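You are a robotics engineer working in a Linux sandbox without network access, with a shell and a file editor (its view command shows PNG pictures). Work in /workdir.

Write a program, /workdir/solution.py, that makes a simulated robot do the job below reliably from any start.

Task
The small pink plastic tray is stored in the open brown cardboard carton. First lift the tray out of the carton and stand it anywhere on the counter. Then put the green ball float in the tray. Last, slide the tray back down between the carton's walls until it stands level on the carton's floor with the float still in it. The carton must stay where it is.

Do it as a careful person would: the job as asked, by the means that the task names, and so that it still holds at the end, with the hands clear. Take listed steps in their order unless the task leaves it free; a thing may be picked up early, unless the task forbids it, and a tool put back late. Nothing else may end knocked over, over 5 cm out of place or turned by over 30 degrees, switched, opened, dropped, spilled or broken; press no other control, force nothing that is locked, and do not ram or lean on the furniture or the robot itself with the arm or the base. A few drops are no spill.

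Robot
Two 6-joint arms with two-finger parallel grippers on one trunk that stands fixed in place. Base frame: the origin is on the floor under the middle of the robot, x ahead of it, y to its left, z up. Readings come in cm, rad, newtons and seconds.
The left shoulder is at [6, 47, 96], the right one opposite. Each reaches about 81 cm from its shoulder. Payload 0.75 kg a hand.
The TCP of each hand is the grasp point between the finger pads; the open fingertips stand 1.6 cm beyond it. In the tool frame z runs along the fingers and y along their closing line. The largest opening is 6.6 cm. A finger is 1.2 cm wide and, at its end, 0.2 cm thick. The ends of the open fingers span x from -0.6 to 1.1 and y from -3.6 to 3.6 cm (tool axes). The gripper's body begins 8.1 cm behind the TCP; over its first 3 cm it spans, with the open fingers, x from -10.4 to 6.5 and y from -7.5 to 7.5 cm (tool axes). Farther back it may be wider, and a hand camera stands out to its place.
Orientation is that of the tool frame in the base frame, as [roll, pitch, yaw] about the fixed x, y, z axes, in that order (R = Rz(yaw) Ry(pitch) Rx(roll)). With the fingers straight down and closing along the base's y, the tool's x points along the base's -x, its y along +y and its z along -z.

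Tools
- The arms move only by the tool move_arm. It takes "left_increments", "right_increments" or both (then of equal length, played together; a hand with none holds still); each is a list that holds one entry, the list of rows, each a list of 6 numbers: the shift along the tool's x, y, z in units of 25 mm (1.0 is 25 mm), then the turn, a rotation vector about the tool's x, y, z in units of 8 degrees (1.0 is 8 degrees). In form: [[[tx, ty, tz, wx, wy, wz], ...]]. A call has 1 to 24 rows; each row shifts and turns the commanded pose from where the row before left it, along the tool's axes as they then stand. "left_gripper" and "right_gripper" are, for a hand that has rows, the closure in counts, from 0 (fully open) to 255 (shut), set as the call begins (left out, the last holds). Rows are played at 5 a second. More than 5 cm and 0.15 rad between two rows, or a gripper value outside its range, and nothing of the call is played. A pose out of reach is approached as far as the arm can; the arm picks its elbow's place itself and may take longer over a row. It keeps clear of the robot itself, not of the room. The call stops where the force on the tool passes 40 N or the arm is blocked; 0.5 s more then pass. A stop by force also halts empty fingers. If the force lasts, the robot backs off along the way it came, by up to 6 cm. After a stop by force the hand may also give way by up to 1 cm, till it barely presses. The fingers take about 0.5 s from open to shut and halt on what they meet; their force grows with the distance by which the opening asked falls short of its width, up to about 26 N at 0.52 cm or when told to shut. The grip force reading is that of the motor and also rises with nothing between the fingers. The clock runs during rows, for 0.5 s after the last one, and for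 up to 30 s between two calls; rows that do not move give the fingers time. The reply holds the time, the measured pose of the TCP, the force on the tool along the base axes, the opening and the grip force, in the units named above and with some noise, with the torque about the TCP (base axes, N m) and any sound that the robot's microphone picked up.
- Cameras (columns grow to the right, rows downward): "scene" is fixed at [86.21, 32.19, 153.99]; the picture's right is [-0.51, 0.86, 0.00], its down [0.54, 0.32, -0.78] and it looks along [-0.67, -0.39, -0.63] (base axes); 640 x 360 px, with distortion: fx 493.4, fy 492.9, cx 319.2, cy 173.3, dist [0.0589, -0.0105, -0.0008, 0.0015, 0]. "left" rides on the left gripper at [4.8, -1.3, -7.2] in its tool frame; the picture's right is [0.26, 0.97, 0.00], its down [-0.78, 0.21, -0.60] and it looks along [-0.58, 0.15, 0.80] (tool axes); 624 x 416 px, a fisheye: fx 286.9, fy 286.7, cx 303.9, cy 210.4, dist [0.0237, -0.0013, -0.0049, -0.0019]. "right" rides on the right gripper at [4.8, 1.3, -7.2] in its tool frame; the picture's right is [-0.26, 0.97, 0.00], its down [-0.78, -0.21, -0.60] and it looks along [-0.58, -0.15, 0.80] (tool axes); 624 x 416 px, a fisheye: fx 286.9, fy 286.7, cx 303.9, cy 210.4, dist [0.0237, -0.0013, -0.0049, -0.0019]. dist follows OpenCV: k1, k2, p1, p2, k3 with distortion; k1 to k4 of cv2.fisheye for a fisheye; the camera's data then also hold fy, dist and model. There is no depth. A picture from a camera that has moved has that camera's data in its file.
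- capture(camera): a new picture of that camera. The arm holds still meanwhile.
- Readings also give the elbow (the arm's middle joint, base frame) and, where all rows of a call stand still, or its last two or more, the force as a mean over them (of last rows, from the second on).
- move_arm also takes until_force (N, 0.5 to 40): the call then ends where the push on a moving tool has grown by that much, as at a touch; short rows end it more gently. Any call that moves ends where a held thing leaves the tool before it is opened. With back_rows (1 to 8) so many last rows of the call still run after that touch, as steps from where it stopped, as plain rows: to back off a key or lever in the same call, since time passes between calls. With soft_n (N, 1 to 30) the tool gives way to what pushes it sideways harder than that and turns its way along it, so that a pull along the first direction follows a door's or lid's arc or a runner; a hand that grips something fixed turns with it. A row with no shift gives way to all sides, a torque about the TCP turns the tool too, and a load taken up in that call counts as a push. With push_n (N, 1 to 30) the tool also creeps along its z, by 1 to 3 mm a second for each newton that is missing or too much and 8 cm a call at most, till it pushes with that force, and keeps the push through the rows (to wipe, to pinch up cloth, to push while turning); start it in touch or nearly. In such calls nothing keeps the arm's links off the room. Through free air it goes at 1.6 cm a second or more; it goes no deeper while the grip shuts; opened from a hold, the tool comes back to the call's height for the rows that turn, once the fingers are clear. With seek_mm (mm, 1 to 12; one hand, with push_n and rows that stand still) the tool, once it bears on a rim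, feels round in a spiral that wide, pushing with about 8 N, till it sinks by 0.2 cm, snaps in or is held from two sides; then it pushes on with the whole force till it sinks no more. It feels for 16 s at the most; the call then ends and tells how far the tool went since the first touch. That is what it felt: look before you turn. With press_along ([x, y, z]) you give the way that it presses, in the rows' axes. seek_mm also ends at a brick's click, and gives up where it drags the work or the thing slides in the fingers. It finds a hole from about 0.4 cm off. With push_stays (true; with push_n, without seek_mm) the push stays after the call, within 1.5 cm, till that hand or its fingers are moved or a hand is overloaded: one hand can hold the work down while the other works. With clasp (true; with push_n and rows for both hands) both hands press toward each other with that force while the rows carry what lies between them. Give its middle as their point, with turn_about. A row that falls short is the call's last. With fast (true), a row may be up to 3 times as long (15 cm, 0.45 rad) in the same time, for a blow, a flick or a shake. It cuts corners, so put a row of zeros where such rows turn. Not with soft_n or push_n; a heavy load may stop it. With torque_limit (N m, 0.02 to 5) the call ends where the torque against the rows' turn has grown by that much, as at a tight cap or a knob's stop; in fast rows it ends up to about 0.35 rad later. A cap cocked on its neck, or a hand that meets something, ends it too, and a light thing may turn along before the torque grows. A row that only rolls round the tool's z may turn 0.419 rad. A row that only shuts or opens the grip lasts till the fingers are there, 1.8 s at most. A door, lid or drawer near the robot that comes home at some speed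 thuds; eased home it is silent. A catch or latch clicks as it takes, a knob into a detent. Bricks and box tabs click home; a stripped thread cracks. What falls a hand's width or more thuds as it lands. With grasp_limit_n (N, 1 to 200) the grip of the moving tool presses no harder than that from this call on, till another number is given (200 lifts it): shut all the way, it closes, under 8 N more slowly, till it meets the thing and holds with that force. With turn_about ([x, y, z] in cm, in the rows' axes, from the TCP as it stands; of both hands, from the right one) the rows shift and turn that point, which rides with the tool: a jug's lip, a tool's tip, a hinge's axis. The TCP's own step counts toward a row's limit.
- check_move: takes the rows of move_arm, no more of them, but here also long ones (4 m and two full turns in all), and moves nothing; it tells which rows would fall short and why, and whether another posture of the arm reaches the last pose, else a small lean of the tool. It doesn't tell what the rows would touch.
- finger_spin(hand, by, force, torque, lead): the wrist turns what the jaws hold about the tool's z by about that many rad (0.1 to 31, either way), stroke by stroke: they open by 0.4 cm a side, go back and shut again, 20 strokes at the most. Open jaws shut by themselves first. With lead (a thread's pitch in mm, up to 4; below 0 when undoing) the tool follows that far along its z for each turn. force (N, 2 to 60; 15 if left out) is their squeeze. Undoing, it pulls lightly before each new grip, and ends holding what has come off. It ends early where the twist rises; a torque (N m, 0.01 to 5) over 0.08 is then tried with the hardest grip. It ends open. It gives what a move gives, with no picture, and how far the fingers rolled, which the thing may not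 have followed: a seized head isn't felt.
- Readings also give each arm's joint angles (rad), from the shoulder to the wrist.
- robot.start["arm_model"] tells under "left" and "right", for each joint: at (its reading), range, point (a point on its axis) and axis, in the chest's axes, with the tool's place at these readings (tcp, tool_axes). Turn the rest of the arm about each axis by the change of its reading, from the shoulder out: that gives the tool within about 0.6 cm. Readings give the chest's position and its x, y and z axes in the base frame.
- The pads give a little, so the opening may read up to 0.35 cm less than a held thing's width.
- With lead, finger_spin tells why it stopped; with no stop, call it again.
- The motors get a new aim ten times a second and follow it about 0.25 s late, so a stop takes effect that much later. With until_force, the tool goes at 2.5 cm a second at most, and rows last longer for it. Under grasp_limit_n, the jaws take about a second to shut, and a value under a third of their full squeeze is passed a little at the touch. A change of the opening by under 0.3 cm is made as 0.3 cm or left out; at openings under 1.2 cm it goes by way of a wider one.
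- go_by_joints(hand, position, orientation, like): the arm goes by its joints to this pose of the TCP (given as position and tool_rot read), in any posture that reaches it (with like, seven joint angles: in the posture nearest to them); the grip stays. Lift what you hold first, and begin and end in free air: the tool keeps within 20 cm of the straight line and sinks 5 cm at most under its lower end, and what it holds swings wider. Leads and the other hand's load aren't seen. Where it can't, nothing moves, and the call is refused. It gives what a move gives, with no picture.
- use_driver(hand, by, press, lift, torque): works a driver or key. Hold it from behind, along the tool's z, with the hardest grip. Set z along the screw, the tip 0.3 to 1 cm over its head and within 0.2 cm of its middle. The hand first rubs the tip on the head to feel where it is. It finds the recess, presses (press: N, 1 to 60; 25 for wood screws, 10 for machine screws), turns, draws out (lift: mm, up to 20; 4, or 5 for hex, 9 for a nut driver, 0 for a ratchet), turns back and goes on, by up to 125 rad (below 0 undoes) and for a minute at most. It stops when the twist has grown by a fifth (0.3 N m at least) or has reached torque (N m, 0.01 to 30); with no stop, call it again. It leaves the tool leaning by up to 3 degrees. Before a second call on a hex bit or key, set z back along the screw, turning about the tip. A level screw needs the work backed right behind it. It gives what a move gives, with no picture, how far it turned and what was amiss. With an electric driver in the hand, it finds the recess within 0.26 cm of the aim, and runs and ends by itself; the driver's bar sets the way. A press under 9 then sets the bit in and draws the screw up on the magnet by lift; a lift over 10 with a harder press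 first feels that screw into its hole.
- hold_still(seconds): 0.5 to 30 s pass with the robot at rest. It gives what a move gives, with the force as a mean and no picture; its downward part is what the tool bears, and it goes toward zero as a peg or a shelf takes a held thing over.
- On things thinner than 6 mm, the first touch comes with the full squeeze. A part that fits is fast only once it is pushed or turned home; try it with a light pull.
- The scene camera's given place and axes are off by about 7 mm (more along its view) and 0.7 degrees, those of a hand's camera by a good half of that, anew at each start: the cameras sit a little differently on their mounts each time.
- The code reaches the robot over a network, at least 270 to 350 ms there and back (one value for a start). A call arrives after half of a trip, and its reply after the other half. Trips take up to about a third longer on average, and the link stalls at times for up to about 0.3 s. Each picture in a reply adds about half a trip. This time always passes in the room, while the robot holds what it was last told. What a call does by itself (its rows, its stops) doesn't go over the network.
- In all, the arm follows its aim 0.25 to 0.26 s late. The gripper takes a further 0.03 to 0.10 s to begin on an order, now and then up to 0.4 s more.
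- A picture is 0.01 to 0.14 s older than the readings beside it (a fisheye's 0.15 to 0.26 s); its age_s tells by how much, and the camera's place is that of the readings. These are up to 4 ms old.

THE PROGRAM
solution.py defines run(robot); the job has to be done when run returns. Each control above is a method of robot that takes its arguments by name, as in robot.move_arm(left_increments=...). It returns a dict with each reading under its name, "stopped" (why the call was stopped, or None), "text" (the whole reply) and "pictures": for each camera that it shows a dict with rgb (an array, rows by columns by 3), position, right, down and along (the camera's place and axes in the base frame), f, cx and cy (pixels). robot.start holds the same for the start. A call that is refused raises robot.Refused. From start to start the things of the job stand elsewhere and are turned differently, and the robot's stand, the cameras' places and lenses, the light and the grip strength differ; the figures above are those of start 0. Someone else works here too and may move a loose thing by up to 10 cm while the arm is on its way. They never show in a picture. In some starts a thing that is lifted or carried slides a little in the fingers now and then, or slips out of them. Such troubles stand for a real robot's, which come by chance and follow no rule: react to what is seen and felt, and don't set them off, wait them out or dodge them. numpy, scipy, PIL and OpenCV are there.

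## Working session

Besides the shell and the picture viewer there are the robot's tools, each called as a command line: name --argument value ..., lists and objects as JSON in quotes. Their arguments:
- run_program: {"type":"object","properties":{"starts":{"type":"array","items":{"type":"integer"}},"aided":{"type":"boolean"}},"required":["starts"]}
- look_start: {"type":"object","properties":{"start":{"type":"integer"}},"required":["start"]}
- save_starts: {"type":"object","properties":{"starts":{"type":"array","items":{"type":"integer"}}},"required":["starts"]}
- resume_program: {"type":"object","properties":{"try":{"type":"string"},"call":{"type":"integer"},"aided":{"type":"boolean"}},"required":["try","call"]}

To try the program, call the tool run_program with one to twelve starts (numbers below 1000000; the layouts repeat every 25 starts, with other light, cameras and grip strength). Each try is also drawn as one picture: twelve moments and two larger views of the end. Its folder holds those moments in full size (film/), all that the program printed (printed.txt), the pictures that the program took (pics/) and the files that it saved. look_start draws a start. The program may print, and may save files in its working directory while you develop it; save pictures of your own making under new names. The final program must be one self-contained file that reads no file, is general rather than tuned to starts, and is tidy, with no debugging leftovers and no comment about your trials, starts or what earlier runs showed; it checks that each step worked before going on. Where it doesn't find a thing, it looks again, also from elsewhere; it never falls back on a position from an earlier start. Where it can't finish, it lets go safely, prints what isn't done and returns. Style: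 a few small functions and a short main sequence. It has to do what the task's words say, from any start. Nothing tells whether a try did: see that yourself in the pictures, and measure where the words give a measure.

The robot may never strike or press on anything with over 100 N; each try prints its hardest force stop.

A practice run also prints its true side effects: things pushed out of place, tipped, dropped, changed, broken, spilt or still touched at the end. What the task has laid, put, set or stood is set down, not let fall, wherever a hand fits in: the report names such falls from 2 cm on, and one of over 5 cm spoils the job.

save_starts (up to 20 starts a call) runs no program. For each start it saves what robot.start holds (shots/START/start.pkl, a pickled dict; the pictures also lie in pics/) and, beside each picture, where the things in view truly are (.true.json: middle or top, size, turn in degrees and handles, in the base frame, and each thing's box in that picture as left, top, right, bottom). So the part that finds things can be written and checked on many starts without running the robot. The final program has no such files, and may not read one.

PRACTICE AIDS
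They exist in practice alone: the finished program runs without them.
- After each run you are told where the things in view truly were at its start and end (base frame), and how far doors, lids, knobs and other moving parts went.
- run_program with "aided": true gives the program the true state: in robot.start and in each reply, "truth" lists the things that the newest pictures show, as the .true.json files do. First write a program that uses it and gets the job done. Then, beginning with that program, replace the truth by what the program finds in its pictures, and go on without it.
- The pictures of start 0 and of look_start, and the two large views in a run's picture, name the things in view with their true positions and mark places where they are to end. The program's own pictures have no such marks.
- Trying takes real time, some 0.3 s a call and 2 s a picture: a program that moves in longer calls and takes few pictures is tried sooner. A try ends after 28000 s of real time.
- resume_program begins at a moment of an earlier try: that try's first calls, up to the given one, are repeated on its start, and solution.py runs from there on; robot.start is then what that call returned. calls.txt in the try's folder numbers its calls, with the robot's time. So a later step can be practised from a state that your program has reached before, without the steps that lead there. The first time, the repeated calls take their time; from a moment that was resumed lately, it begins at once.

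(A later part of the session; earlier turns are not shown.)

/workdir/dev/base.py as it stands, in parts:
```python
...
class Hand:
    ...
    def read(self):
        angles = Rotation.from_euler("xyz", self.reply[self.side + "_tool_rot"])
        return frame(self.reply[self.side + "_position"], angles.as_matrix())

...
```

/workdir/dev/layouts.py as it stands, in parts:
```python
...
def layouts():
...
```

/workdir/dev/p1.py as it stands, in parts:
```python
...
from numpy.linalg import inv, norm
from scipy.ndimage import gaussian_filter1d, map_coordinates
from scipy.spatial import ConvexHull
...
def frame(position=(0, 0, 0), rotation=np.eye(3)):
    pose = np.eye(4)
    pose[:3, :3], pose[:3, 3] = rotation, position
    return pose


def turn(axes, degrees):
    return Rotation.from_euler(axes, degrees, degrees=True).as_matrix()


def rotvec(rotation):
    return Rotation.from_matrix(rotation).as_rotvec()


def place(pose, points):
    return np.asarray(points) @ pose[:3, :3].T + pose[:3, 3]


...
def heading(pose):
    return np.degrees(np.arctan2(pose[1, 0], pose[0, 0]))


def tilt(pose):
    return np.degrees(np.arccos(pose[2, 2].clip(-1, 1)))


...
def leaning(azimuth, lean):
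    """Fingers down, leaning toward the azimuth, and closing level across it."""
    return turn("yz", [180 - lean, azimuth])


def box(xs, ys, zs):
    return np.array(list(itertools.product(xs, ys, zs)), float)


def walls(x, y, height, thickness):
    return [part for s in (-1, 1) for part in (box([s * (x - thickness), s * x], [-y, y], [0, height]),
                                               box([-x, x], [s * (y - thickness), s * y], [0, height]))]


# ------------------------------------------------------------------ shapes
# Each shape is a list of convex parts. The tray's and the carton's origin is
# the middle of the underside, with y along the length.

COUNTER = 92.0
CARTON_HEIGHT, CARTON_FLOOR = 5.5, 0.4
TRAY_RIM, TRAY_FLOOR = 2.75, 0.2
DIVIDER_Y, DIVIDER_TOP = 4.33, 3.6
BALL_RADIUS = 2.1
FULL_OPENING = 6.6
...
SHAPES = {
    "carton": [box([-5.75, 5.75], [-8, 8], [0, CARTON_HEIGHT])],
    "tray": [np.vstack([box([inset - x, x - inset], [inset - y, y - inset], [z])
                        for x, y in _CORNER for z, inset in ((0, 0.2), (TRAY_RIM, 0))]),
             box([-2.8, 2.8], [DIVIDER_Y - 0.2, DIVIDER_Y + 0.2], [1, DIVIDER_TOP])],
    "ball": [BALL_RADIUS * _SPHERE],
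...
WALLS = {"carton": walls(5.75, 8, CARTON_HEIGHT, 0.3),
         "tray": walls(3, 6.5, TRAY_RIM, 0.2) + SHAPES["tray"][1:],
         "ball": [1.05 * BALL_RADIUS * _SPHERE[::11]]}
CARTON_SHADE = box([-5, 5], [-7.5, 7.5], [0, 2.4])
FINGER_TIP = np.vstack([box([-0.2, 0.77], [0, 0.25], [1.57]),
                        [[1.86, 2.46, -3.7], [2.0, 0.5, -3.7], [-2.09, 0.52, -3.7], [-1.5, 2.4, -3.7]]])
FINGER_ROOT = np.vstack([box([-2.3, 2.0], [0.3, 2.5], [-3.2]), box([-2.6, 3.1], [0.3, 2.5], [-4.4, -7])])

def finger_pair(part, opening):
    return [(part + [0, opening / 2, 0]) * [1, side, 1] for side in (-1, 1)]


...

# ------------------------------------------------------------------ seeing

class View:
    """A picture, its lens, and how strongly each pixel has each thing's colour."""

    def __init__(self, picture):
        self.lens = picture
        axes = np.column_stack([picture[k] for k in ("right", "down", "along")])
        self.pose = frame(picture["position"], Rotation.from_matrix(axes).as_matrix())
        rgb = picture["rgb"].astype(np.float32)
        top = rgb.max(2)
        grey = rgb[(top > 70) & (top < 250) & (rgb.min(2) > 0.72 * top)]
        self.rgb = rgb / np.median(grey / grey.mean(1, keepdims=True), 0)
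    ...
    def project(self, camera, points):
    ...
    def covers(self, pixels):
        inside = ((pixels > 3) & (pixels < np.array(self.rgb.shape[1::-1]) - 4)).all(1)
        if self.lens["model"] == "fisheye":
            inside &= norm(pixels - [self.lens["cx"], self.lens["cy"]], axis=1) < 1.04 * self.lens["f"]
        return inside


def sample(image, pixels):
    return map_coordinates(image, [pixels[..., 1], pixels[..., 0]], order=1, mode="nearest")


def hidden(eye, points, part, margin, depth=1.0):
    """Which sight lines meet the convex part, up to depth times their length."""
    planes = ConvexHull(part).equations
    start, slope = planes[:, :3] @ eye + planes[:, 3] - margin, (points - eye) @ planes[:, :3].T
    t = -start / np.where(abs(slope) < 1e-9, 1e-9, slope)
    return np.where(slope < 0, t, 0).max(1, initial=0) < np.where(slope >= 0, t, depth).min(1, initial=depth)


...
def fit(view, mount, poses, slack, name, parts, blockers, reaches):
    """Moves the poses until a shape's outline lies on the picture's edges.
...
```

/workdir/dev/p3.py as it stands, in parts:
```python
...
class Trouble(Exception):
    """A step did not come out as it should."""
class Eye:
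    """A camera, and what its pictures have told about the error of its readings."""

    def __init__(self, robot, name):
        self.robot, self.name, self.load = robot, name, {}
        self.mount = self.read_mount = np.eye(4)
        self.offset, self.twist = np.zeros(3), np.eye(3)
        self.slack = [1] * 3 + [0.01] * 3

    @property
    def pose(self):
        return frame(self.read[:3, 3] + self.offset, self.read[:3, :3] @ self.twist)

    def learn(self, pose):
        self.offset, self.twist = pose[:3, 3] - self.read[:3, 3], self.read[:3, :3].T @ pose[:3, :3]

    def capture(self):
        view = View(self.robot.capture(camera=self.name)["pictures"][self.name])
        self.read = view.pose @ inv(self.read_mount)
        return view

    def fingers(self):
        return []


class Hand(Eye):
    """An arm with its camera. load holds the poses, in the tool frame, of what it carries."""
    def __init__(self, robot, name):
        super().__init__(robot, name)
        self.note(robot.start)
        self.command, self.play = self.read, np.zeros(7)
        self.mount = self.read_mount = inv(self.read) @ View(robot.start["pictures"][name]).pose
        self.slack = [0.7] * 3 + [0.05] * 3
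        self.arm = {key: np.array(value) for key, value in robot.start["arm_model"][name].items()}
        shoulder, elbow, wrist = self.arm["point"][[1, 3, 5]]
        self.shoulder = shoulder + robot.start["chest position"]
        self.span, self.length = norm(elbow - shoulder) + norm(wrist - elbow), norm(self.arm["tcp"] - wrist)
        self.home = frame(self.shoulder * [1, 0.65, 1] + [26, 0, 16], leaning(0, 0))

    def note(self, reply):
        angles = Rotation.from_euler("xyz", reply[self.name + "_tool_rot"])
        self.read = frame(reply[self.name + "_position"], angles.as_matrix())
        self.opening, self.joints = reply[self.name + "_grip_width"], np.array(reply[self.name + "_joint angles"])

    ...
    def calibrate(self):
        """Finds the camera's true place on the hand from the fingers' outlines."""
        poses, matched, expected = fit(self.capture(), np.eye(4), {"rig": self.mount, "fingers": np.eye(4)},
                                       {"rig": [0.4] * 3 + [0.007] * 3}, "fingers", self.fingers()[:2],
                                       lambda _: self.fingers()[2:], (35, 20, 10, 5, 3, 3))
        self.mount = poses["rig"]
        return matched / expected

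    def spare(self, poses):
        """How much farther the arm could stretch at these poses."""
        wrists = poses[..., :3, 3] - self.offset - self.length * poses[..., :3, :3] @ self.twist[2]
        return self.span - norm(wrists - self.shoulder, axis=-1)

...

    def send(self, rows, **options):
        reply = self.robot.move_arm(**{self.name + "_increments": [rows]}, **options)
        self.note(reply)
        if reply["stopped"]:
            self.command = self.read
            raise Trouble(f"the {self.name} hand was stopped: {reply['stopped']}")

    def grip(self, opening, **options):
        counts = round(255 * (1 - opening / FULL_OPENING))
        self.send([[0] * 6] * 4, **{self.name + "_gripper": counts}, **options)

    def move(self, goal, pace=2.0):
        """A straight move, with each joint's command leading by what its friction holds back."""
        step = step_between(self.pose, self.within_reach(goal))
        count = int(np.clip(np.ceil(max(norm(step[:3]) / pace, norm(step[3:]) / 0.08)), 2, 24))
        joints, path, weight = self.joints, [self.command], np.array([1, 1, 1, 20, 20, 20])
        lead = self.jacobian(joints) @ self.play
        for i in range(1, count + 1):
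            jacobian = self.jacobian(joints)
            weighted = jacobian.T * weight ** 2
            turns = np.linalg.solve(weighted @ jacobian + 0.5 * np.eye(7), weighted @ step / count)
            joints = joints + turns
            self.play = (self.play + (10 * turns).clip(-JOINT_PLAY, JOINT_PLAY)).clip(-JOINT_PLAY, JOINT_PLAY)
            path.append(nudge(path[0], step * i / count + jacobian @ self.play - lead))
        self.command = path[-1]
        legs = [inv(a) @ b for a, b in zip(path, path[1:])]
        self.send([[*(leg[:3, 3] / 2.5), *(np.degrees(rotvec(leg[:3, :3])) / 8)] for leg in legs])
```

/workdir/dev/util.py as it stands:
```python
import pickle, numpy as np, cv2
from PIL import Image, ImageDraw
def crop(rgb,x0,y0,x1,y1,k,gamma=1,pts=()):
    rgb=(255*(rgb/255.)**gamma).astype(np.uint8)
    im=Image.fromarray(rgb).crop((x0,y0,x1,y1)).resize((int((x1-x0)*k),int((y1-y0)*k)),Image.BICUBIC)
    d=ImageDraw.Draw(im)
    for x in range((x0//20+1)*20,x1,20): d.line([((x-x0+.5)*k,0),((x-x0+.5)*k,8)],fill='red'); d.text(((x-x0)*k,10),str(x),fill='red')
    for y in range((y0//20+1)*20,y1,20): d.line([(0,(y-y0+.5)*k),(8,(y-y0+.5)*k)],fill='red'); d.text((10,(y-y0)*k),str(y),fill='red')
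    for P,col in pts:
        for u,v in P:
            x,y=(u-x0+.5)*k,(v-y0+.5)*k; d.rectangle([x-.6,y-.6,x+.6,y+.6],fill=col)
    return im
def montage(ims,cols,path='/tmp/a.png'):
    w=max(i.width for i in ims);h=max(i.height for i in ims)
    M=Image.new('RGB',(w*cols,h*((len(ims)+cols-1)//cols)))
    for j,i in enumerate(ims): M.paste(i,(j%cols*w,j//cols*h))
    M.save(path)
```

View /tmp/a.png

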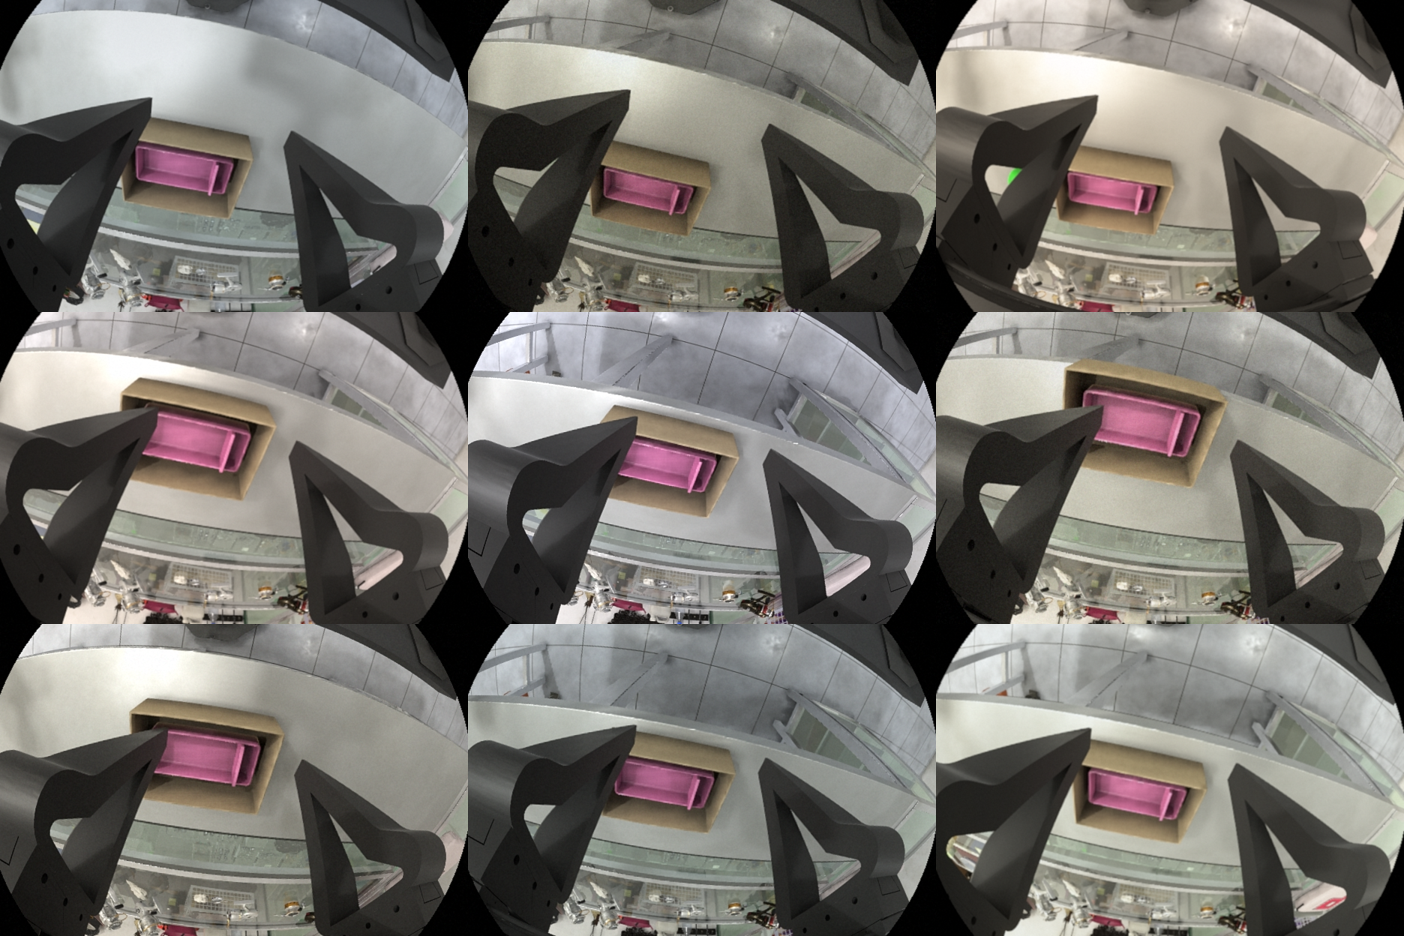

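```bash
cd /workdir/dev; cat > p2.py <<'E'


def colour_patches(view, camera, name):
    """Where on the counter the patches of a thing's colour and rough size lie."""
    grid = box(np.arange(15, 90, 0.4), np.arange(-70, 70, 0.4), [COUNTER + BALL_RADIUS])
    pixels = view.project(camera, grid)
    mask = (view.covers(pixels) & sample(view.patches[name], pixels)).reshape(-1, 350).astype(np.uint8)
    count, labels = cv2.connectedComponents(cv2.morphologyEx(mask, cv2.MORPH_CLOSE, np.ones((3, 3))))
    footprint = np.ptp(SHAPES[name][0], axis=0)[:2].prod() / 0.4 ** 2
    patches = [grid[labels.ravel() == i] for i in range(1, count)]
    return [(p.min(0) + p.max(0)) / 2 for p in patches if 0.15 * footprint < len(p) < 4 * footprint]


def divider_ridge(view, camera, tray):
    """How clearly a bright ridge runs where this pose has the divider's top."""
    lines = box(np.linspace(-2, 2, 15), DIVIDER_Y + np.arange(-0.8, 0.81, 0.1), [DIVIDER_TOP])
    pixels = view.project(camera, place(tray, lines))
    profile = np.median(np.log(sample(view.rgb[..., 0], pixels) + 20).reshape(15, -1), axis=0)
    return (profile[5:-5] - np.maximum(profile[:-10], profile[10:])).max() * view.covers(pixels).all()


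def locate(view, eye, poses, name, radius):
    """The poses with a thing fitted where it was, or else within radius of there; None if it isn't seen.

    The carton stays put, so its outline serves to correct the camera's pose.
    """
    def blockers(now):
        parts = [place(now["rig"], finger) for finger in eye.fingers()]
        parts += [place(now[other], wall) for other in now.keys() - {name, "rig"} for wall in WALLS[other]]
        return parts + ([place(now["carton"], CARTON_SHADE)] if name == "tray" and "carton" in now else [])

    def attempt(guess, slack, reaches):
        found, matched, expected = fit(view, eye.mount, {**poses, name: guess}, slack, name, SHAPES[name],
                                       blockers, reaches)
        return matched / expected if matched >= 16 else 0, found

    rig, loose = {"rig": eye.slack} if name == "carton" else {}, {name: SLACK[name]}
    camera, fits = poses["rig"] @ eye.mount, []
    for reaches in (NEAR, FAR) if name in poses else ():
        fits.append(attempt(poses[name], rig or loose, reaches))
        if fits[-1][0] > 0.85:
            return fits[-1][1]
    for middle in colour_patches(view, camera, name) if name not in eye.load else ():
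        if name not in poses or norm(middle - poses[name][:3, 3]) < radius:
            guesses = [frame(middle)] if name == "ball" else [
                frame(middle - [0, 0, BALL_RADIUS], turn("z", yaw)) for yaw in (-60, -30, 0, 30, 60, 90)]
            share, found = max((attempt(guess, {**rig, **loose}, FAR) for guess in guesses), key=lambda f: f[0])
            if name == "tray":
                found[name] = max(found[name], found[name] @ HALF_TURN, key=lambda p: divider_ridge(view, camera, p))
            fits.append((0.85 * share, found))
    share, found = max(fits, key=lambda f: f[0], default=(0, None))
    return found if share > 0.55 else None


def counter_edge(view, camera, carton, blockers):
    """The first long line on the robot's side of the carton, as a frame whose x points onto the counter."""
    depths, grey = np.arange(-2, -24, -0.2), np.log(view.rgb.mean(2) + 20)
    lines, scores = [frame(carton[:3, 3], turn("z", angle)) for angle in range(-10, 11)], []
    for line in lines:
        points = place(line, box(depths, np.arange(-25, 25, 0.5), [0]))
        pixels = view.project(camera, points)
        clear = view.covers(pixels) & ~np.any([hidden(camera[:3, 3], points, part, 0.7) for part in blockers], 0)
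        change = abs(gaussian_filter(sample(grey, pixels).reshape(len(depths), -1), (1, 2), order=(1, 0)))
        scores.append([np.median(row[keep]) if keep.sum() > 20 else 1
                       for row, keep in zip(change, clear.reshape(change.shape))])
    strength = np.append(np.max(scores, 0)[:-1], 1)
    first = np.argmax(strength > EDGE_CONTRAST)
    first += strength[first:first + 4].argmax()
    return lines[np.argmax(scores, 0)[first]] @ frame([depths[first], 0, 0])
E
python - <<'E'
s=open('/workdir/dev/p1.py').read()
s=s.replace("from scipy.ndimage import gaussian_filter1d, map_coordinates","from scipy.ndimage import gaussian_filter, gaussian_filter1d, map_coordinates")
s=s.replace('''

class View:''','''
# How far each thing's pose may be off, and how many pixels to search in each round of a fit.
SLACK = {"carton": [3, 3, 0, 0, 0, 0.3], "tray": [1.5, 1.5, 0.3, 0.03, 0.03, 0.3], "ball": [1.5, 1.5, 0.3, 0, 0, 0]}
NEAR, FAR = (10, 6, 3, 3), (36, 24, 14, 8, 4, 3, 3)
EDGE_CONTRAST = 0.008


class View:''')
s=s.replace('''def box(xs''','''HALF_TURN = frame(rotation=turn("z", 180))


def box(xs''')
open('/workdir/dev/p1.py','w').write(s)
s=open('/workdir/dev/p3.py').read()
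a=s.index("    def send("); b=s.index("    def grip(")
s=s[:a]+'''    def send(self, rows, **options):
        """Plays the rows, and tells whether they ran to their end."""
        reply = self.robot.move_arm(**{self.name + "_increments": [rows]}, **options)
        self.note(reply)
        if reply["stopped"]:
            self.command, self.play = self.read, np.zeros(7)
        if self.load and self.opening < 0.4 * WIDTH[self.held]:
            name, self.load = self.held, {}
            raise Trouble(f"the {name} slipped out of the fingers")
        return not reply["stopped"]

'''+s[b:]
s=s.replace("        self.send([[*(leg","        return self.send([[*(leg")
s=s.replace("def move(self, goal, pace=2.0):","def move(self, goal, pace):")
s+='''
    def go(self, goal, pace=2.0, runs=2):
        """Moves to the goal. Near full stretch friction alone can trip the force stop, so a stop is tried again."""
        for _ in range(7):
            runs -= self.move(goal, pace)
            miss, pace = norm((self.pose - goal)[:3, 3]), 1.0
            if miss < 0.35 or not runs:
                break
        if miss > 1.8:
            raise Trouble(f"the {self.name} hand is blocked")
'''
s=s.replace('''    def fingers(self):
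        return finger_pair''','''    @property
    def held(self):
        return next(iter(self.load), None)

    @property
    def grasp(self):
        return self.load.get(self.held, np.eye(4))

    def fingers(self):
        return finger_pair''')
s=s.replace('''        self.mount = poses["rig"]
        return matched / expected
''','''        self.calibrated = matched > 0.7 * expected
        if self.calibrated:
            self.mount = poses["rig"]
''')
s=s.replace("self.command, self.play = self.read, np.zeros(7)\n        self.mount","self.command, self.play, self.calibrated = self.read, np.zeros(7), False\n        self.mount")
open('/workdir/dev/p3.py','w').write(s)
E
cat > p4.py <<'E'


class Bench:
    """The cameras and hands, and where the things and the counter's edge were last seen."""

    def __init__(self, robot):
        self.scene, self.left, self.right = Eye(robot, "scene"), Hand(robot, "left"), Hand(robot, "right")
        self.hands, self.things, self.edge = (self.right, self.left), {}, None

    def look(self, eye, radius=15):
        """Takes a picture, brings all poses up to date, and returns the names of the things seen."""
        self.view, seen = eye.capture(), set()
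        poses = {**self.things, "rig": eye.pose}
        for name in SHAPES:
            poses.update({n: poses["rig"] @ pose for n, pose in eye.load.items() if n not in seen})
            found = locate(self.view, eye, poses, name, radius)
            if found:
                poses, seen = found, seen | {name}
        eye.learn(poses.pop("rig"))
        eye.load = {name: inv(eye.pose) @ poses[name] for name in eye.load}
        self.things = poses
        return seen

    def ball_in_tray(self):
        x, y, z = (inv(self.things["tray"]) @ self.things["ball"])[:3, 3]
        return abs(x) < 2 and -6 < y < DIVIDER_Y - 1 and z < TRAY_FLOOR + BALL_RADIUS + 0.9

    def tray_in_carton(self):
        pose = inv(self.things["carton"]) @ self.things["tray"]
        return (abs(pose[:3, 3] - [0, 0, CARTON_FLOOR]) < [3, 2, 0.8]).all() and tilt(pose) < 5

    def tray_on_counter(self):
        pose = inv(self.things["carton"]) @ self.things["tray"]
        return (abs(pose[:2, 3]) > [8, 10]).any() and pose[2, 3] < 1.5 and tilt(pose) < 8


# ---------------------------------------------------------------- planning

def clearance(poses, opening, things, load):
    """The least gap between the things and a hand with its load, for each of the hand's poses."""
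    parts = finger_pair(FINGER_TIP, opening) + finger_pair(FINGER_ROOT, opening) + PALM
    parts += [place(pose, BULK[name]) for name, pose in load.items()]
    skins = [place(pose, SKIN[name]) for name, pose in things.items() if name not in load]
    points = (np.vstack([[0, 0, 0], *skins]) - poses[:, None, :3, 3]) @ poses[:, :3, :3]
    return np.min([gap(points, part).min(1) for part in parts], 0)


def risk(hand, poses, opening, things, load):
    """Grows as the arm nears its full stretch and as the hand nears a thing; 1 is at the limit."""
    return np.exp(-hand.spare(poses) / 3) + np.exp(-clearance(poses, opening, things, load) / 0.35)


def tray_grips(tray):
    """Ways to pinch the divider, the one with the longest reach first."""
    forward = 0 if abs(heading(tray)) < 90 else 180
    return np.array([tray @ frame([0, DIVIDER_Y, 1.9], turn("z", forward)) @ frame([x, 0, 0], leaning(0, lean))
                     @ frame([-PAD_X, 0, -TIP_Z]) for lean in (30, 20) for x in (0, 0.7, 1.4)])


def ball_grips(hand, centre, grasp):
    """Poses of the hand that have the ball at centre, the most natural first."""
    radial = np.degrees(np.arctan2(*(centre - hand.shoulder)[1::-1]))
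    return np.array([frame(centre, leaning(radial + swing, lean)) @ frame(-grasp)
                     for lean in (30, 38, 20, 45) for swing in (0, -12, 12, -24, 24, -36, 36, -50, 50, -65, 65)])


def safest(hand, poses, opening, things, load):
    """The first of the poses that is about as safe as any, and its risk."""
    risks = risk(hand, poses, opening, things, load)
    best = np.argmax(risks < risks.min() + 0.05)
    return poses[best], risks[best]


def grip_on(bench, hand, name):
    if name == "ball":
        grips = ball_grips(hand, bench.things[name][:3, 3], BALL_GRASP)
        return safest(hand, grips, FULL_OPENING, {n: p for n, p in bench.things.items() if n != name}, {})
    grips, carton = tray_grips(bench.things[name]), {"carton": bench.things["carton"]}
    best = np.argmax(clearance(grips, OPEN[name], carton, {}).clip(None, 0.3))
    return grips[best], risk(hand, grips[[best]], OPEN[name], carton, {})[0]


def ball_into(hand, tray, carton, grasp=BALL_GRASP):
    grips = ball_grips(hand, place(tray, BALL_SEAT), grasp)
    return safest(hand, grips, RELEASE["ball"], {"tray": tray, "carton": carton}, {})


def tray_spot(bench, hand, avoid):
    """The place on the counter, clear of the things to avoid, that both arms reach best, and its risk."""
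    carton, tray = bench.things["carton"], bench.things["tray"]
    grip, forward = inv(tray) @ tray_grips(tray)[0], 180 * round(heading(tray) / 180)
    places = place(bench.edge, box(np.arange(3.5, 24, 0.5), np.arange(-26, 26, 0.5), [0]))
    spots = np.concatenate([np.tile(frame(rotation=turn("z", forward + yaw)), (len(places), 1, 1))
                            for yaw in range(-40, 21, 10)])
    spots[:, :3, 3] = np.tile(places, (7, 1))
    rim = np.einsum("nij,kj->nki", spots[:, :3, :3], TRAY_OUTLINE) + spots[:, None, :3, 3]
    risks = np.exp((0.8 - place(inv(bench.edge), rim)[..., 0].min(1)) / 0.4)
    for name in avoid:
        risks += np.exp((ROOM[name] - gap(rim, place(bench.things[name], BULK[name])).min(1)) / 0.4)
    risks += sum(np.exp(-arm.spare(spots @ grip) / 3) for arm in {hand, bench.left})
    risks += 0.005 * norm(spots[:, :3, 3] - tray[:3, 3], axis=1)
    filling = np.exp(-bench.right.spare(spots @ frame(BALL_SEAT, leaning(forward + 50, 45))) / 3)
    best = np.inf, None
    for i in np.argsort(risks + filling)[:300]:
        if risks[i] + filling[i] < best[0]:
            total = risks[i] + np.exp(-clearance((spots[i] @ grip)[None], OPEN["tray"], {"carton": carton}, {})[0] / 0.35)
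            if total + filling[i] < best[0]:
                best = min(best, (total + ball_into(bench.right, spots[i], carton)[1], spots[i]), key=lambda b: b[0])
    return best[::-1]
E
python - <<'E'
s=open('/workdir/dev/p1.py').read()
a=s.index("def finger_pair"); b=s.index("# ------------------------------------------------------------------ seeing")
s=s[:a].rstrip()+'''
PALM = [box([-3.5, 3.5], [-7.5, 7.5], [-8.1, -14]), box([-3.5, 6.5], [-3.5, 3.5], [-6.8, -14])]
PAD_X, TIP_Z = 0.29, 1.57

# For keeping clear: each thing as one convex bulk, and as points on its walls.
BULK = {"carton": SHAPES["carton"][0], "tray": box([-3, 3], [-6.5, 6.5], [0, TRAY_RIM]), "ball": WALLS["ball"][0]}
SKIN = {"carton": np.vstack([ring(5.6, 7.85, z, 0.5) for z in (2, 4, CARTON_HEIGHT)]), "ball": BULK["ball"],
        "tray": np.vstack([ring(2.85, 6.35, TRAY_RIM, 0.3), box(np.arange(-2.8, 2.9, 0.4), [DIVIDER_Y], [DIVIDER_TOP])])}
TRAY_OUTLINE = ring(3, 6.5, 2, 1.5)

# For gripping: the width between the pads, the openings before and after, and the squeeze in newtons.
WIDTH = {"tray": 0.3, "ball": 4.1}
OPEN = {"tray": 1.9, "ball": FULL_OPENING}
RELEASE = {"tray": 1.7, "ball": 4.9}
SQUEEZE = {"tray": 200, "ball": 15}
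ROOM = {"carton": 1.0, "ball": 2.2}
BALL_GRASP = np.array([PAD_X, 0, 0.4])
BALL_SEAT = [0, -2, TRAY_FLOOR + BALL_RADIUS]


def finger_pair(part, opening):
    return [(part + [0, opening / 2, 0]) * [1, side, 1] for side in (-1, 1)]


'''+s[b:]
s=s.replace('''

# ------------------------------------------------------------------ shapes''','''

def ring(x, y, z, step):
    """Points round a level rectangle."""
    xs, ys = (np.linspace(-half, half, round(2 * half / step) + 1) for half in (x, y))
    return np.vstack([box(xs, [-y, y], [z]), box([-x, x], ys, [z])])


def gap(points, part):
    """About how far the points lie outside a convex part."""
    planes = np.unique(ConvexHull(part).equations.round(4), axis=0)
    return (points @ planes[:, :3].T + planes[:, 3]).max(-1)


# ------------------------------------------------------------------ shapes''')
s=s.replace("[0, 0.25], [1.57])","[0, 0.25], [1.57])")
open('/workdir/dev/p1.py','w').write(s)
E
cat > replay.py <<'E'
import json,glob,pickle,numpy as np
from PIL import Image
def loadpic(path):
    d=json.load(open(path[:-4]+'.json')); d={k:(np.array(v) if isinstance(v,list) else v) for k,v in d.items()}; d['rgb']=np.array(Image.open(path).convert('RGB')); return d
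class Fake:
    def __init__(s,run):
        s.run=run; D=pickle.load(open(run+'/log.pkl','rb')); s.D=D; s.start=dict(D['start'],pictures={c:loadpic(f'{run}/pics/000_{c}.png') for c in('left','right','scene')}); s.next=None
    def capture(s,camera): return {'pictures':{camera:loadpic(f'{s.run}/pics/{s.next:03d}_{camera}.png')}}
E
cat > t_look.py <<'E'
import time
for f in ('p1','p2','p3','p4'): exec(open(f+'.py').read())
from replay import *; from layouts import layouts
np.set_printoptions(precision=2,suppress=True,linewidth=220); LY=layouts()
for i in range(12):
    r=Fake(f'../runs/005_start{i}'); B=Bench(r); E,c,b=LY[i]
    r.next=2; B.right.calibrate(); r.next=5; B.left.calibrate(); t=time.time()
    r.next=6; s1=B.look(B.scene,99); t1=time.time()-t; T=dict(B.things); r.next=8; s2=B.look(B.left); t2=time.time()-t-t1
    e=counter_edge(B.view,B.left.pose@B.left.mount,B.things['carton'],[place(B.left.pose,f) for f in B.left.fingers()]+[place(B.things['carton'],BULK['carton'])])
    C=inv(B.things['carton'])
    print(i,len(s1),sorted(s2),'carton',B.things['carton'][:2,3]-c,'%.1f'%heading(B.things['carton']),'tray',(C@T['tray'])[:3,3],(C@B.things['tray'])[:3,3],np.degrees(rotvec((C@B.things['tray'])[:3,:3])).round(1),'ball',(C@B.things['ball'])[:2,3]-b+c,'edge %.1f %.1f'%((C@e)[0,3]-E+c[0],heading(C@e)),'off',B.left.offset,np.degrees(rotvec(B.left.twist)).round(1),'t %.1f %.1f %.1f'%(t1,t2,time.time()-t-t1-t2))
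E
python t_look.py
```

```text
0 3 ['carton', 'tray'] carton [ 0.42 -0.01] 0.1 tray [-0.17 -0.29  0.11] [-0.12 -0.05  0.55] [ 0.1 -0.2 -0. ] ball [-0.14 -0.43] edge 6.4 -10.1 off [-0.61 -1.04 -0.05] [ 2.2 -3.5  1.8] t 0.5 0.2 0.4
1 3 ['carton', 'tray'] carton [-1.23 -1.81] -0.6 tray [-0.21 -0.38  0.03] [-0.07 -0.05  0.47] [-0.4 -0.6 -0.4] ball [-0.   -0.41] edge 16.4 -9.4 off [-1.59 -1.42  0.09] [-0.3 -0.8  2.1] t 0.6 0.2 0.3
2 3 ['carton', 'tray'] carton [-0.67  0.52] 0.1 tray [-0.63  0.18  0.04] [-0.18 -0.08  0.6 ] [ 0.3 -0.3 -0. ] ball [ 0.16 -0.35] edge 15.4 -10.1 off [-1.14  0.71  0.34] [ 0.4  1.5 -1.5] t 0.5 0.2 0.3
3 3 ['carton', 'tray'] carton [0.54 0.55] -0.5 tray [-0.19 -0.02  0.26] [-0.15 -0.06  0.55] [0.1 0.1 0.1] ball [ 0.04 -0.29] edge 15.8 -9.5 off [ 0.27  1.31 -0.01] [-2.4  1.8  1.2] t 0.5 0.2 0.4Traceback (most recent call last):
  File "/workdir/dev/t_look.py", line 11, in <module>
    print(i,len(s1),sorted(s2),'carton',B.things['carton'][:2,3]-c,'%.1f'%heading(B.things['carton']),'tray',(C@T['tray'])[:3,3],(C@B.things['tray'])[:3,3],np.degrees(rotvec((C@B.things['tray'])[:3,:3])).round(1),'ball',(C@B.things['ball'])[:2,3]-b+c,'edge %.1f %.1f'%((C@e)[0,3]-E+c[0],heading(C@e)),'off',B.left.offset,np.degrees(rotvec(B.left.twist)).round(1),'t %.1f %.1f %.1f'%(t1,t2,time.time()-t-t1-t2))
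                                                                                                                                                                                                                               ~~~~~~~~^^^^^^^^
KeyError: 'ball'
```

```bash
cd /workdir/dev; sed -i "s/(C@B.things\['ball'\])\[:2,3\]-b+c/(C@B.things.get('ball',np.eye(4)))[:2,3]-b+c/" t_look.py; sed -i 's/^    strength = np.append(np.max(scores, 0)\[:-1\], 1)/&; DBG.append(strength)/' p2.py; sed -i 's/^import time/import time; DBG=[]/' t_look.py; echo "    k=int((-2-(E-c[0]))/.2); print('     ',k,(1e3*DBG[-1][:k+8]).astype(int).tolist())" >> t_look.py; python t_look.py;  python - <<'E'
import glob
from PIL import Image
from util import montage
ims=[Image.open(f'../runs/005_start{i}/pics/006_scene.png') for i in (4,7,9,10)]
montage(ims,2)
E
```

```text
0 3 ['carton', 'tray'] carton [ 0.42 -0.01] 0.1 tray [-0.17 -0.29  0.11] [-0.12 -0.05  0.55] [ 0.1 -0.2 -0. ] ball [-0.14 -0.43] edge 6.4 -10.1 off [-0.61 -1.04 -0.05] [ 2.2 -3.5  1.8] t 0.6 0.2 0.3
      31 [1000, 1000, 1000, 1000, 1000, 1000, 1000, 1000, 1000, 1000, 1000, 1000, 1000, 1000, 1000, 1000, 1000, 1000, 1000, 1000, 1000, 1000, 1000, 1000, 1000, 34, 30, 29, 24, 18, 14, 15, 15, 30, 38, 77, 76, 44, 28]
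1 3 ['carton', 'tray'] carton [-1.23 -1.81] -0.6 tray [-0.21 -0.38  0.03] [-0.07 -0.05  0.47] [-0.4 -0.6 -0.4] ball [-0.   -0.41] edge 16.4 -9.4 off [-1.59 -1.42  0.09] [-0.3 -0.8  2.1] t 0.6 0.2 0.3
      81 [1000, 1000, 1000, 1000, 1000, 1000, 1000, 1000, 1000, 1000, 1000, 1000, 1000, 1000, 1000, 1000, 1000, 1000, 1000, 1000, 1000, 1000, 1000, 1000, 1000, 1000, 1000, 13, 11, 10, 9, 6, 5, 5, 4, 4, 3, 4, 4, 4, 5, 4, 4, 4, 4, 5, 4, 4, 4, 4, 4, 4, 4, 4, 4, 4, 4, 4, 4, 3, 4, 3, 2, 3, 2, 2, 2, 2, 2, 2, 2, 2, 2, 2, 2, 3, 3, 3, 3, 3, 4, 5, 6, 26, 75, 85, 89, 52, 39]
2 3 ['carton', 'tray'] carton [-0.67  0.52] 0.1 tray [-0.63  0.18  0.04] [-0.18 -0.08  0.6 ] [ 0.3 -0.3 -0. ] ball [ 0.16 -0.35] edge 15.4 -10.1 off [-1.14  0.71  0.34] [ 0.4  1.5 -1.5] t 0.5 0.2 0.3
      76 [1000, 1000, 1000, 1000, 1000, 1000, 1000, 1000, 1000, 1000, 1000, 1000, 1000, 1000, 1000, 1000, 1000, 1000, 1000, 1000, 1000, 1000, 1000, 27, 26, 22, 16, 14, 12, 11, 10, 7, 5, 5, 4, 5, 5, 5, 6, 5, 5, 5, 5, 5, 6, 6, 5, 6, 5, 6, 6, 6, 5, 7, 6, 5, 5, 5, 4, 4, 4, 6, 5, 4, 4, 5, 5, 5, 7, 8, 8, 9, 7, 7, 7, 8, 11, 21, 43, 61, 92, 110, 114, 69]
3 3 ['carton', 'tray'] carton [0.54 0.55] -0.5 tray [-0.19 -0.02  0.26] [-0.15 -0.06  0.55] [0.1 0.1 0.1] ball [ 0.04 -0.29] edge 15.8 -9.5 off [ 0.27  1.31 -0.01] [-2.4  1.8  1.2] t 0.4 0.2 0.4
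      78 [1000, 1000, 1000, 1000, 1000, 1000, 1000, 1000, 1000, 1000, 1000, 1000, 1000, 1000, 1000, 1000, 1000, 1000, 1000, 1000, 1000, 1000, 1000, 1000, 1000, 20, 16, 13, 11, 10, 9, 8, 7, 6, 4, 4, 4, 3, 3, 3, 3, 4, 4, 4, 4, 4, 4, 4, 3, 3, 3, 3, 3, 3, 3, 3, 3, 3, 3, 4, 3, 3, 3, 3, 3, 4, 4, 5, 5, 6, 6, 6, 5, 5, 6, 6, 7, 9, 15, 26, 39, 45, 67, 79, 73, 45]
4 2 ['carton', 'tray'] carton [0.6 0.1] -0.4 tray [ 0.27  0.49 -0.04] [ 0.37  0.08 -0.01] [-0.3  0.1 -0.4] ball [-49.02   6.34] edge 5.6 -9.6 off [ 0.17 -0.12 -0.08] [-0.7 -3.5  0.4] t 0.5 0.1 0.3
      28 [1000, 1000, 1000, 1000, 1000, 1000, 1000, 1000, 1000, 1000, 1000, 1000, 1000, 1000, 1000, 1000, 21, 23, 27, 25, 28, 24, 23, 23, 23, 21, 18, 18, 18, 32, 92, 72, 92, 65, 44, 23]
5 3 ['carton', 'tray'] carton [-2.27  1.52] -0.6 tray [-0.37  0.27  0.02] [0.3  0.04 0.1 ] [-0.1 -0.1 -0.4] ball [ 0.08 -0.34] edge 3.4 -9.4 off [-1.98  1.98  0.25] [-3.4 -1.   0.9] t 0.4 0.2 0.3
      16 [1000, 1000, 1000, 1000, 1000, 1000, 1000, 1000, 1000, 1000, 1000, 1000, 1000, 1000, 1000, 1000, 1000, 1000, 1000, 1000, 1000, 1000, 1000, 1000]
6 3 ['carton', 'tray'] carton [-2.04  0.95] -0.4 tray [-0.35  0.27  0.03] [-0.19 -0.04  0.63] [ 0.   0.  -0.4] ball [ 0.05 -0.33] edge 6.4 -9.6 off [-2.99  0.86  0.19] [1.9 1.  2.4] t 0.4 0.2 0.3
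      31 [1000, 1000, 1000, 1000, 1000, 1000, 1000, 1000, 1000, 1000, 1000, 1000, 1000, 1000, 1000, 1000, 1000, 1000, 1000, 1000, 1000, 1000, 1000, 1000, 1000, 1000, 1000, 15, 12, 10, 12, 12, 15, 32, 60, 95, 101, 76, 45]
7 3 ['carton', 'tray'] carton [-0.3   0.53] 0.6 tray [-0.39  0.34 -0.01] [0.36 0.06 0.05] [-0.1 -0.1 -0.2] ball [-0.02 -0.25] edge 7.6 -10.6 off [-1.02  0.51  0.26] [ 1.  -0.8 -0.3] t 0.4 0.2 0.3
      38 [1000, 1000, 1000, 1000, 1000, 1000, 1000, 1000, 1000, 1000, 1000, 1000, 1000, 1000, 1000, 1000, 1000, 6, 6, 6, 7, 7, 8, 8, 9, 11, 10, 9, 9, 9, 7, 8, 5, 6, 5, 5, 4, 6, 6, 12, 72, 71, 86, 71, 55, 35]
8 3 ['carton', 'tray'] carton [-1.44 -0.24] 0.1 tray [-0.36  0.55 -0.04] [0.41 0.1  0.01] [-0.3 -0.1 -0.4] ball [ 0.25 -0.31] edge 4.6 -10.1 off [-1.66 -0.7   0.03] [-0.1 -3.9 -1. ] t 0.5 0.2 0.3
      23 [1000, 1000, 1000, 1000, 1000, 1000, 1000, 1000, 1000, 1000, 1000, 1000, 1000, 1000, 1000, 1000, 1000, 1000, 1000, 1000, 1000, 1000, 1000, 52, 38, 69, 98, 75, 65, 53, 50]Traceback (most recent call last):
  File "/workdir/dev/t_look.py", line 7, in <module>
    r.next=2; B.right.calibrate(); r.next=5; B.left.calibrate(); t=time.time()
                                             ~~~~~~~~~~~~~~~~^^
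  File "<string>", line 66, in calibrate
  File "<string>", line 25, in capture
  File "/workdir/dev/replay.py", line 8, in capture
    def capture(s,camera): return {'pictures':{camera:loadpic(f'{s.run}/pics/{s.next:03d}_{camera}.png')}}
                                                      ~~~~~~~^^^^^^^^^^^^^^^^^^^^^^^^^^^^^^^^^^^^^^^^^^^
  File "/workdir/dev/replay.py", line 4, in loadpic
    d=json.load(open(path[:-4]+'.json')); d={k:(np.array(v) if isinstance(v,list) else v) for k,v in d.items()}; d['rgb']=np.array(Image.open(path).convert('RGB')); return d
                ~~~~^^^^^^^^^^^^^^^^^^^
FileNotFoundError: [Errno 2] No such file or directory: '../runs/005_start9/pics/005_left.json'
```

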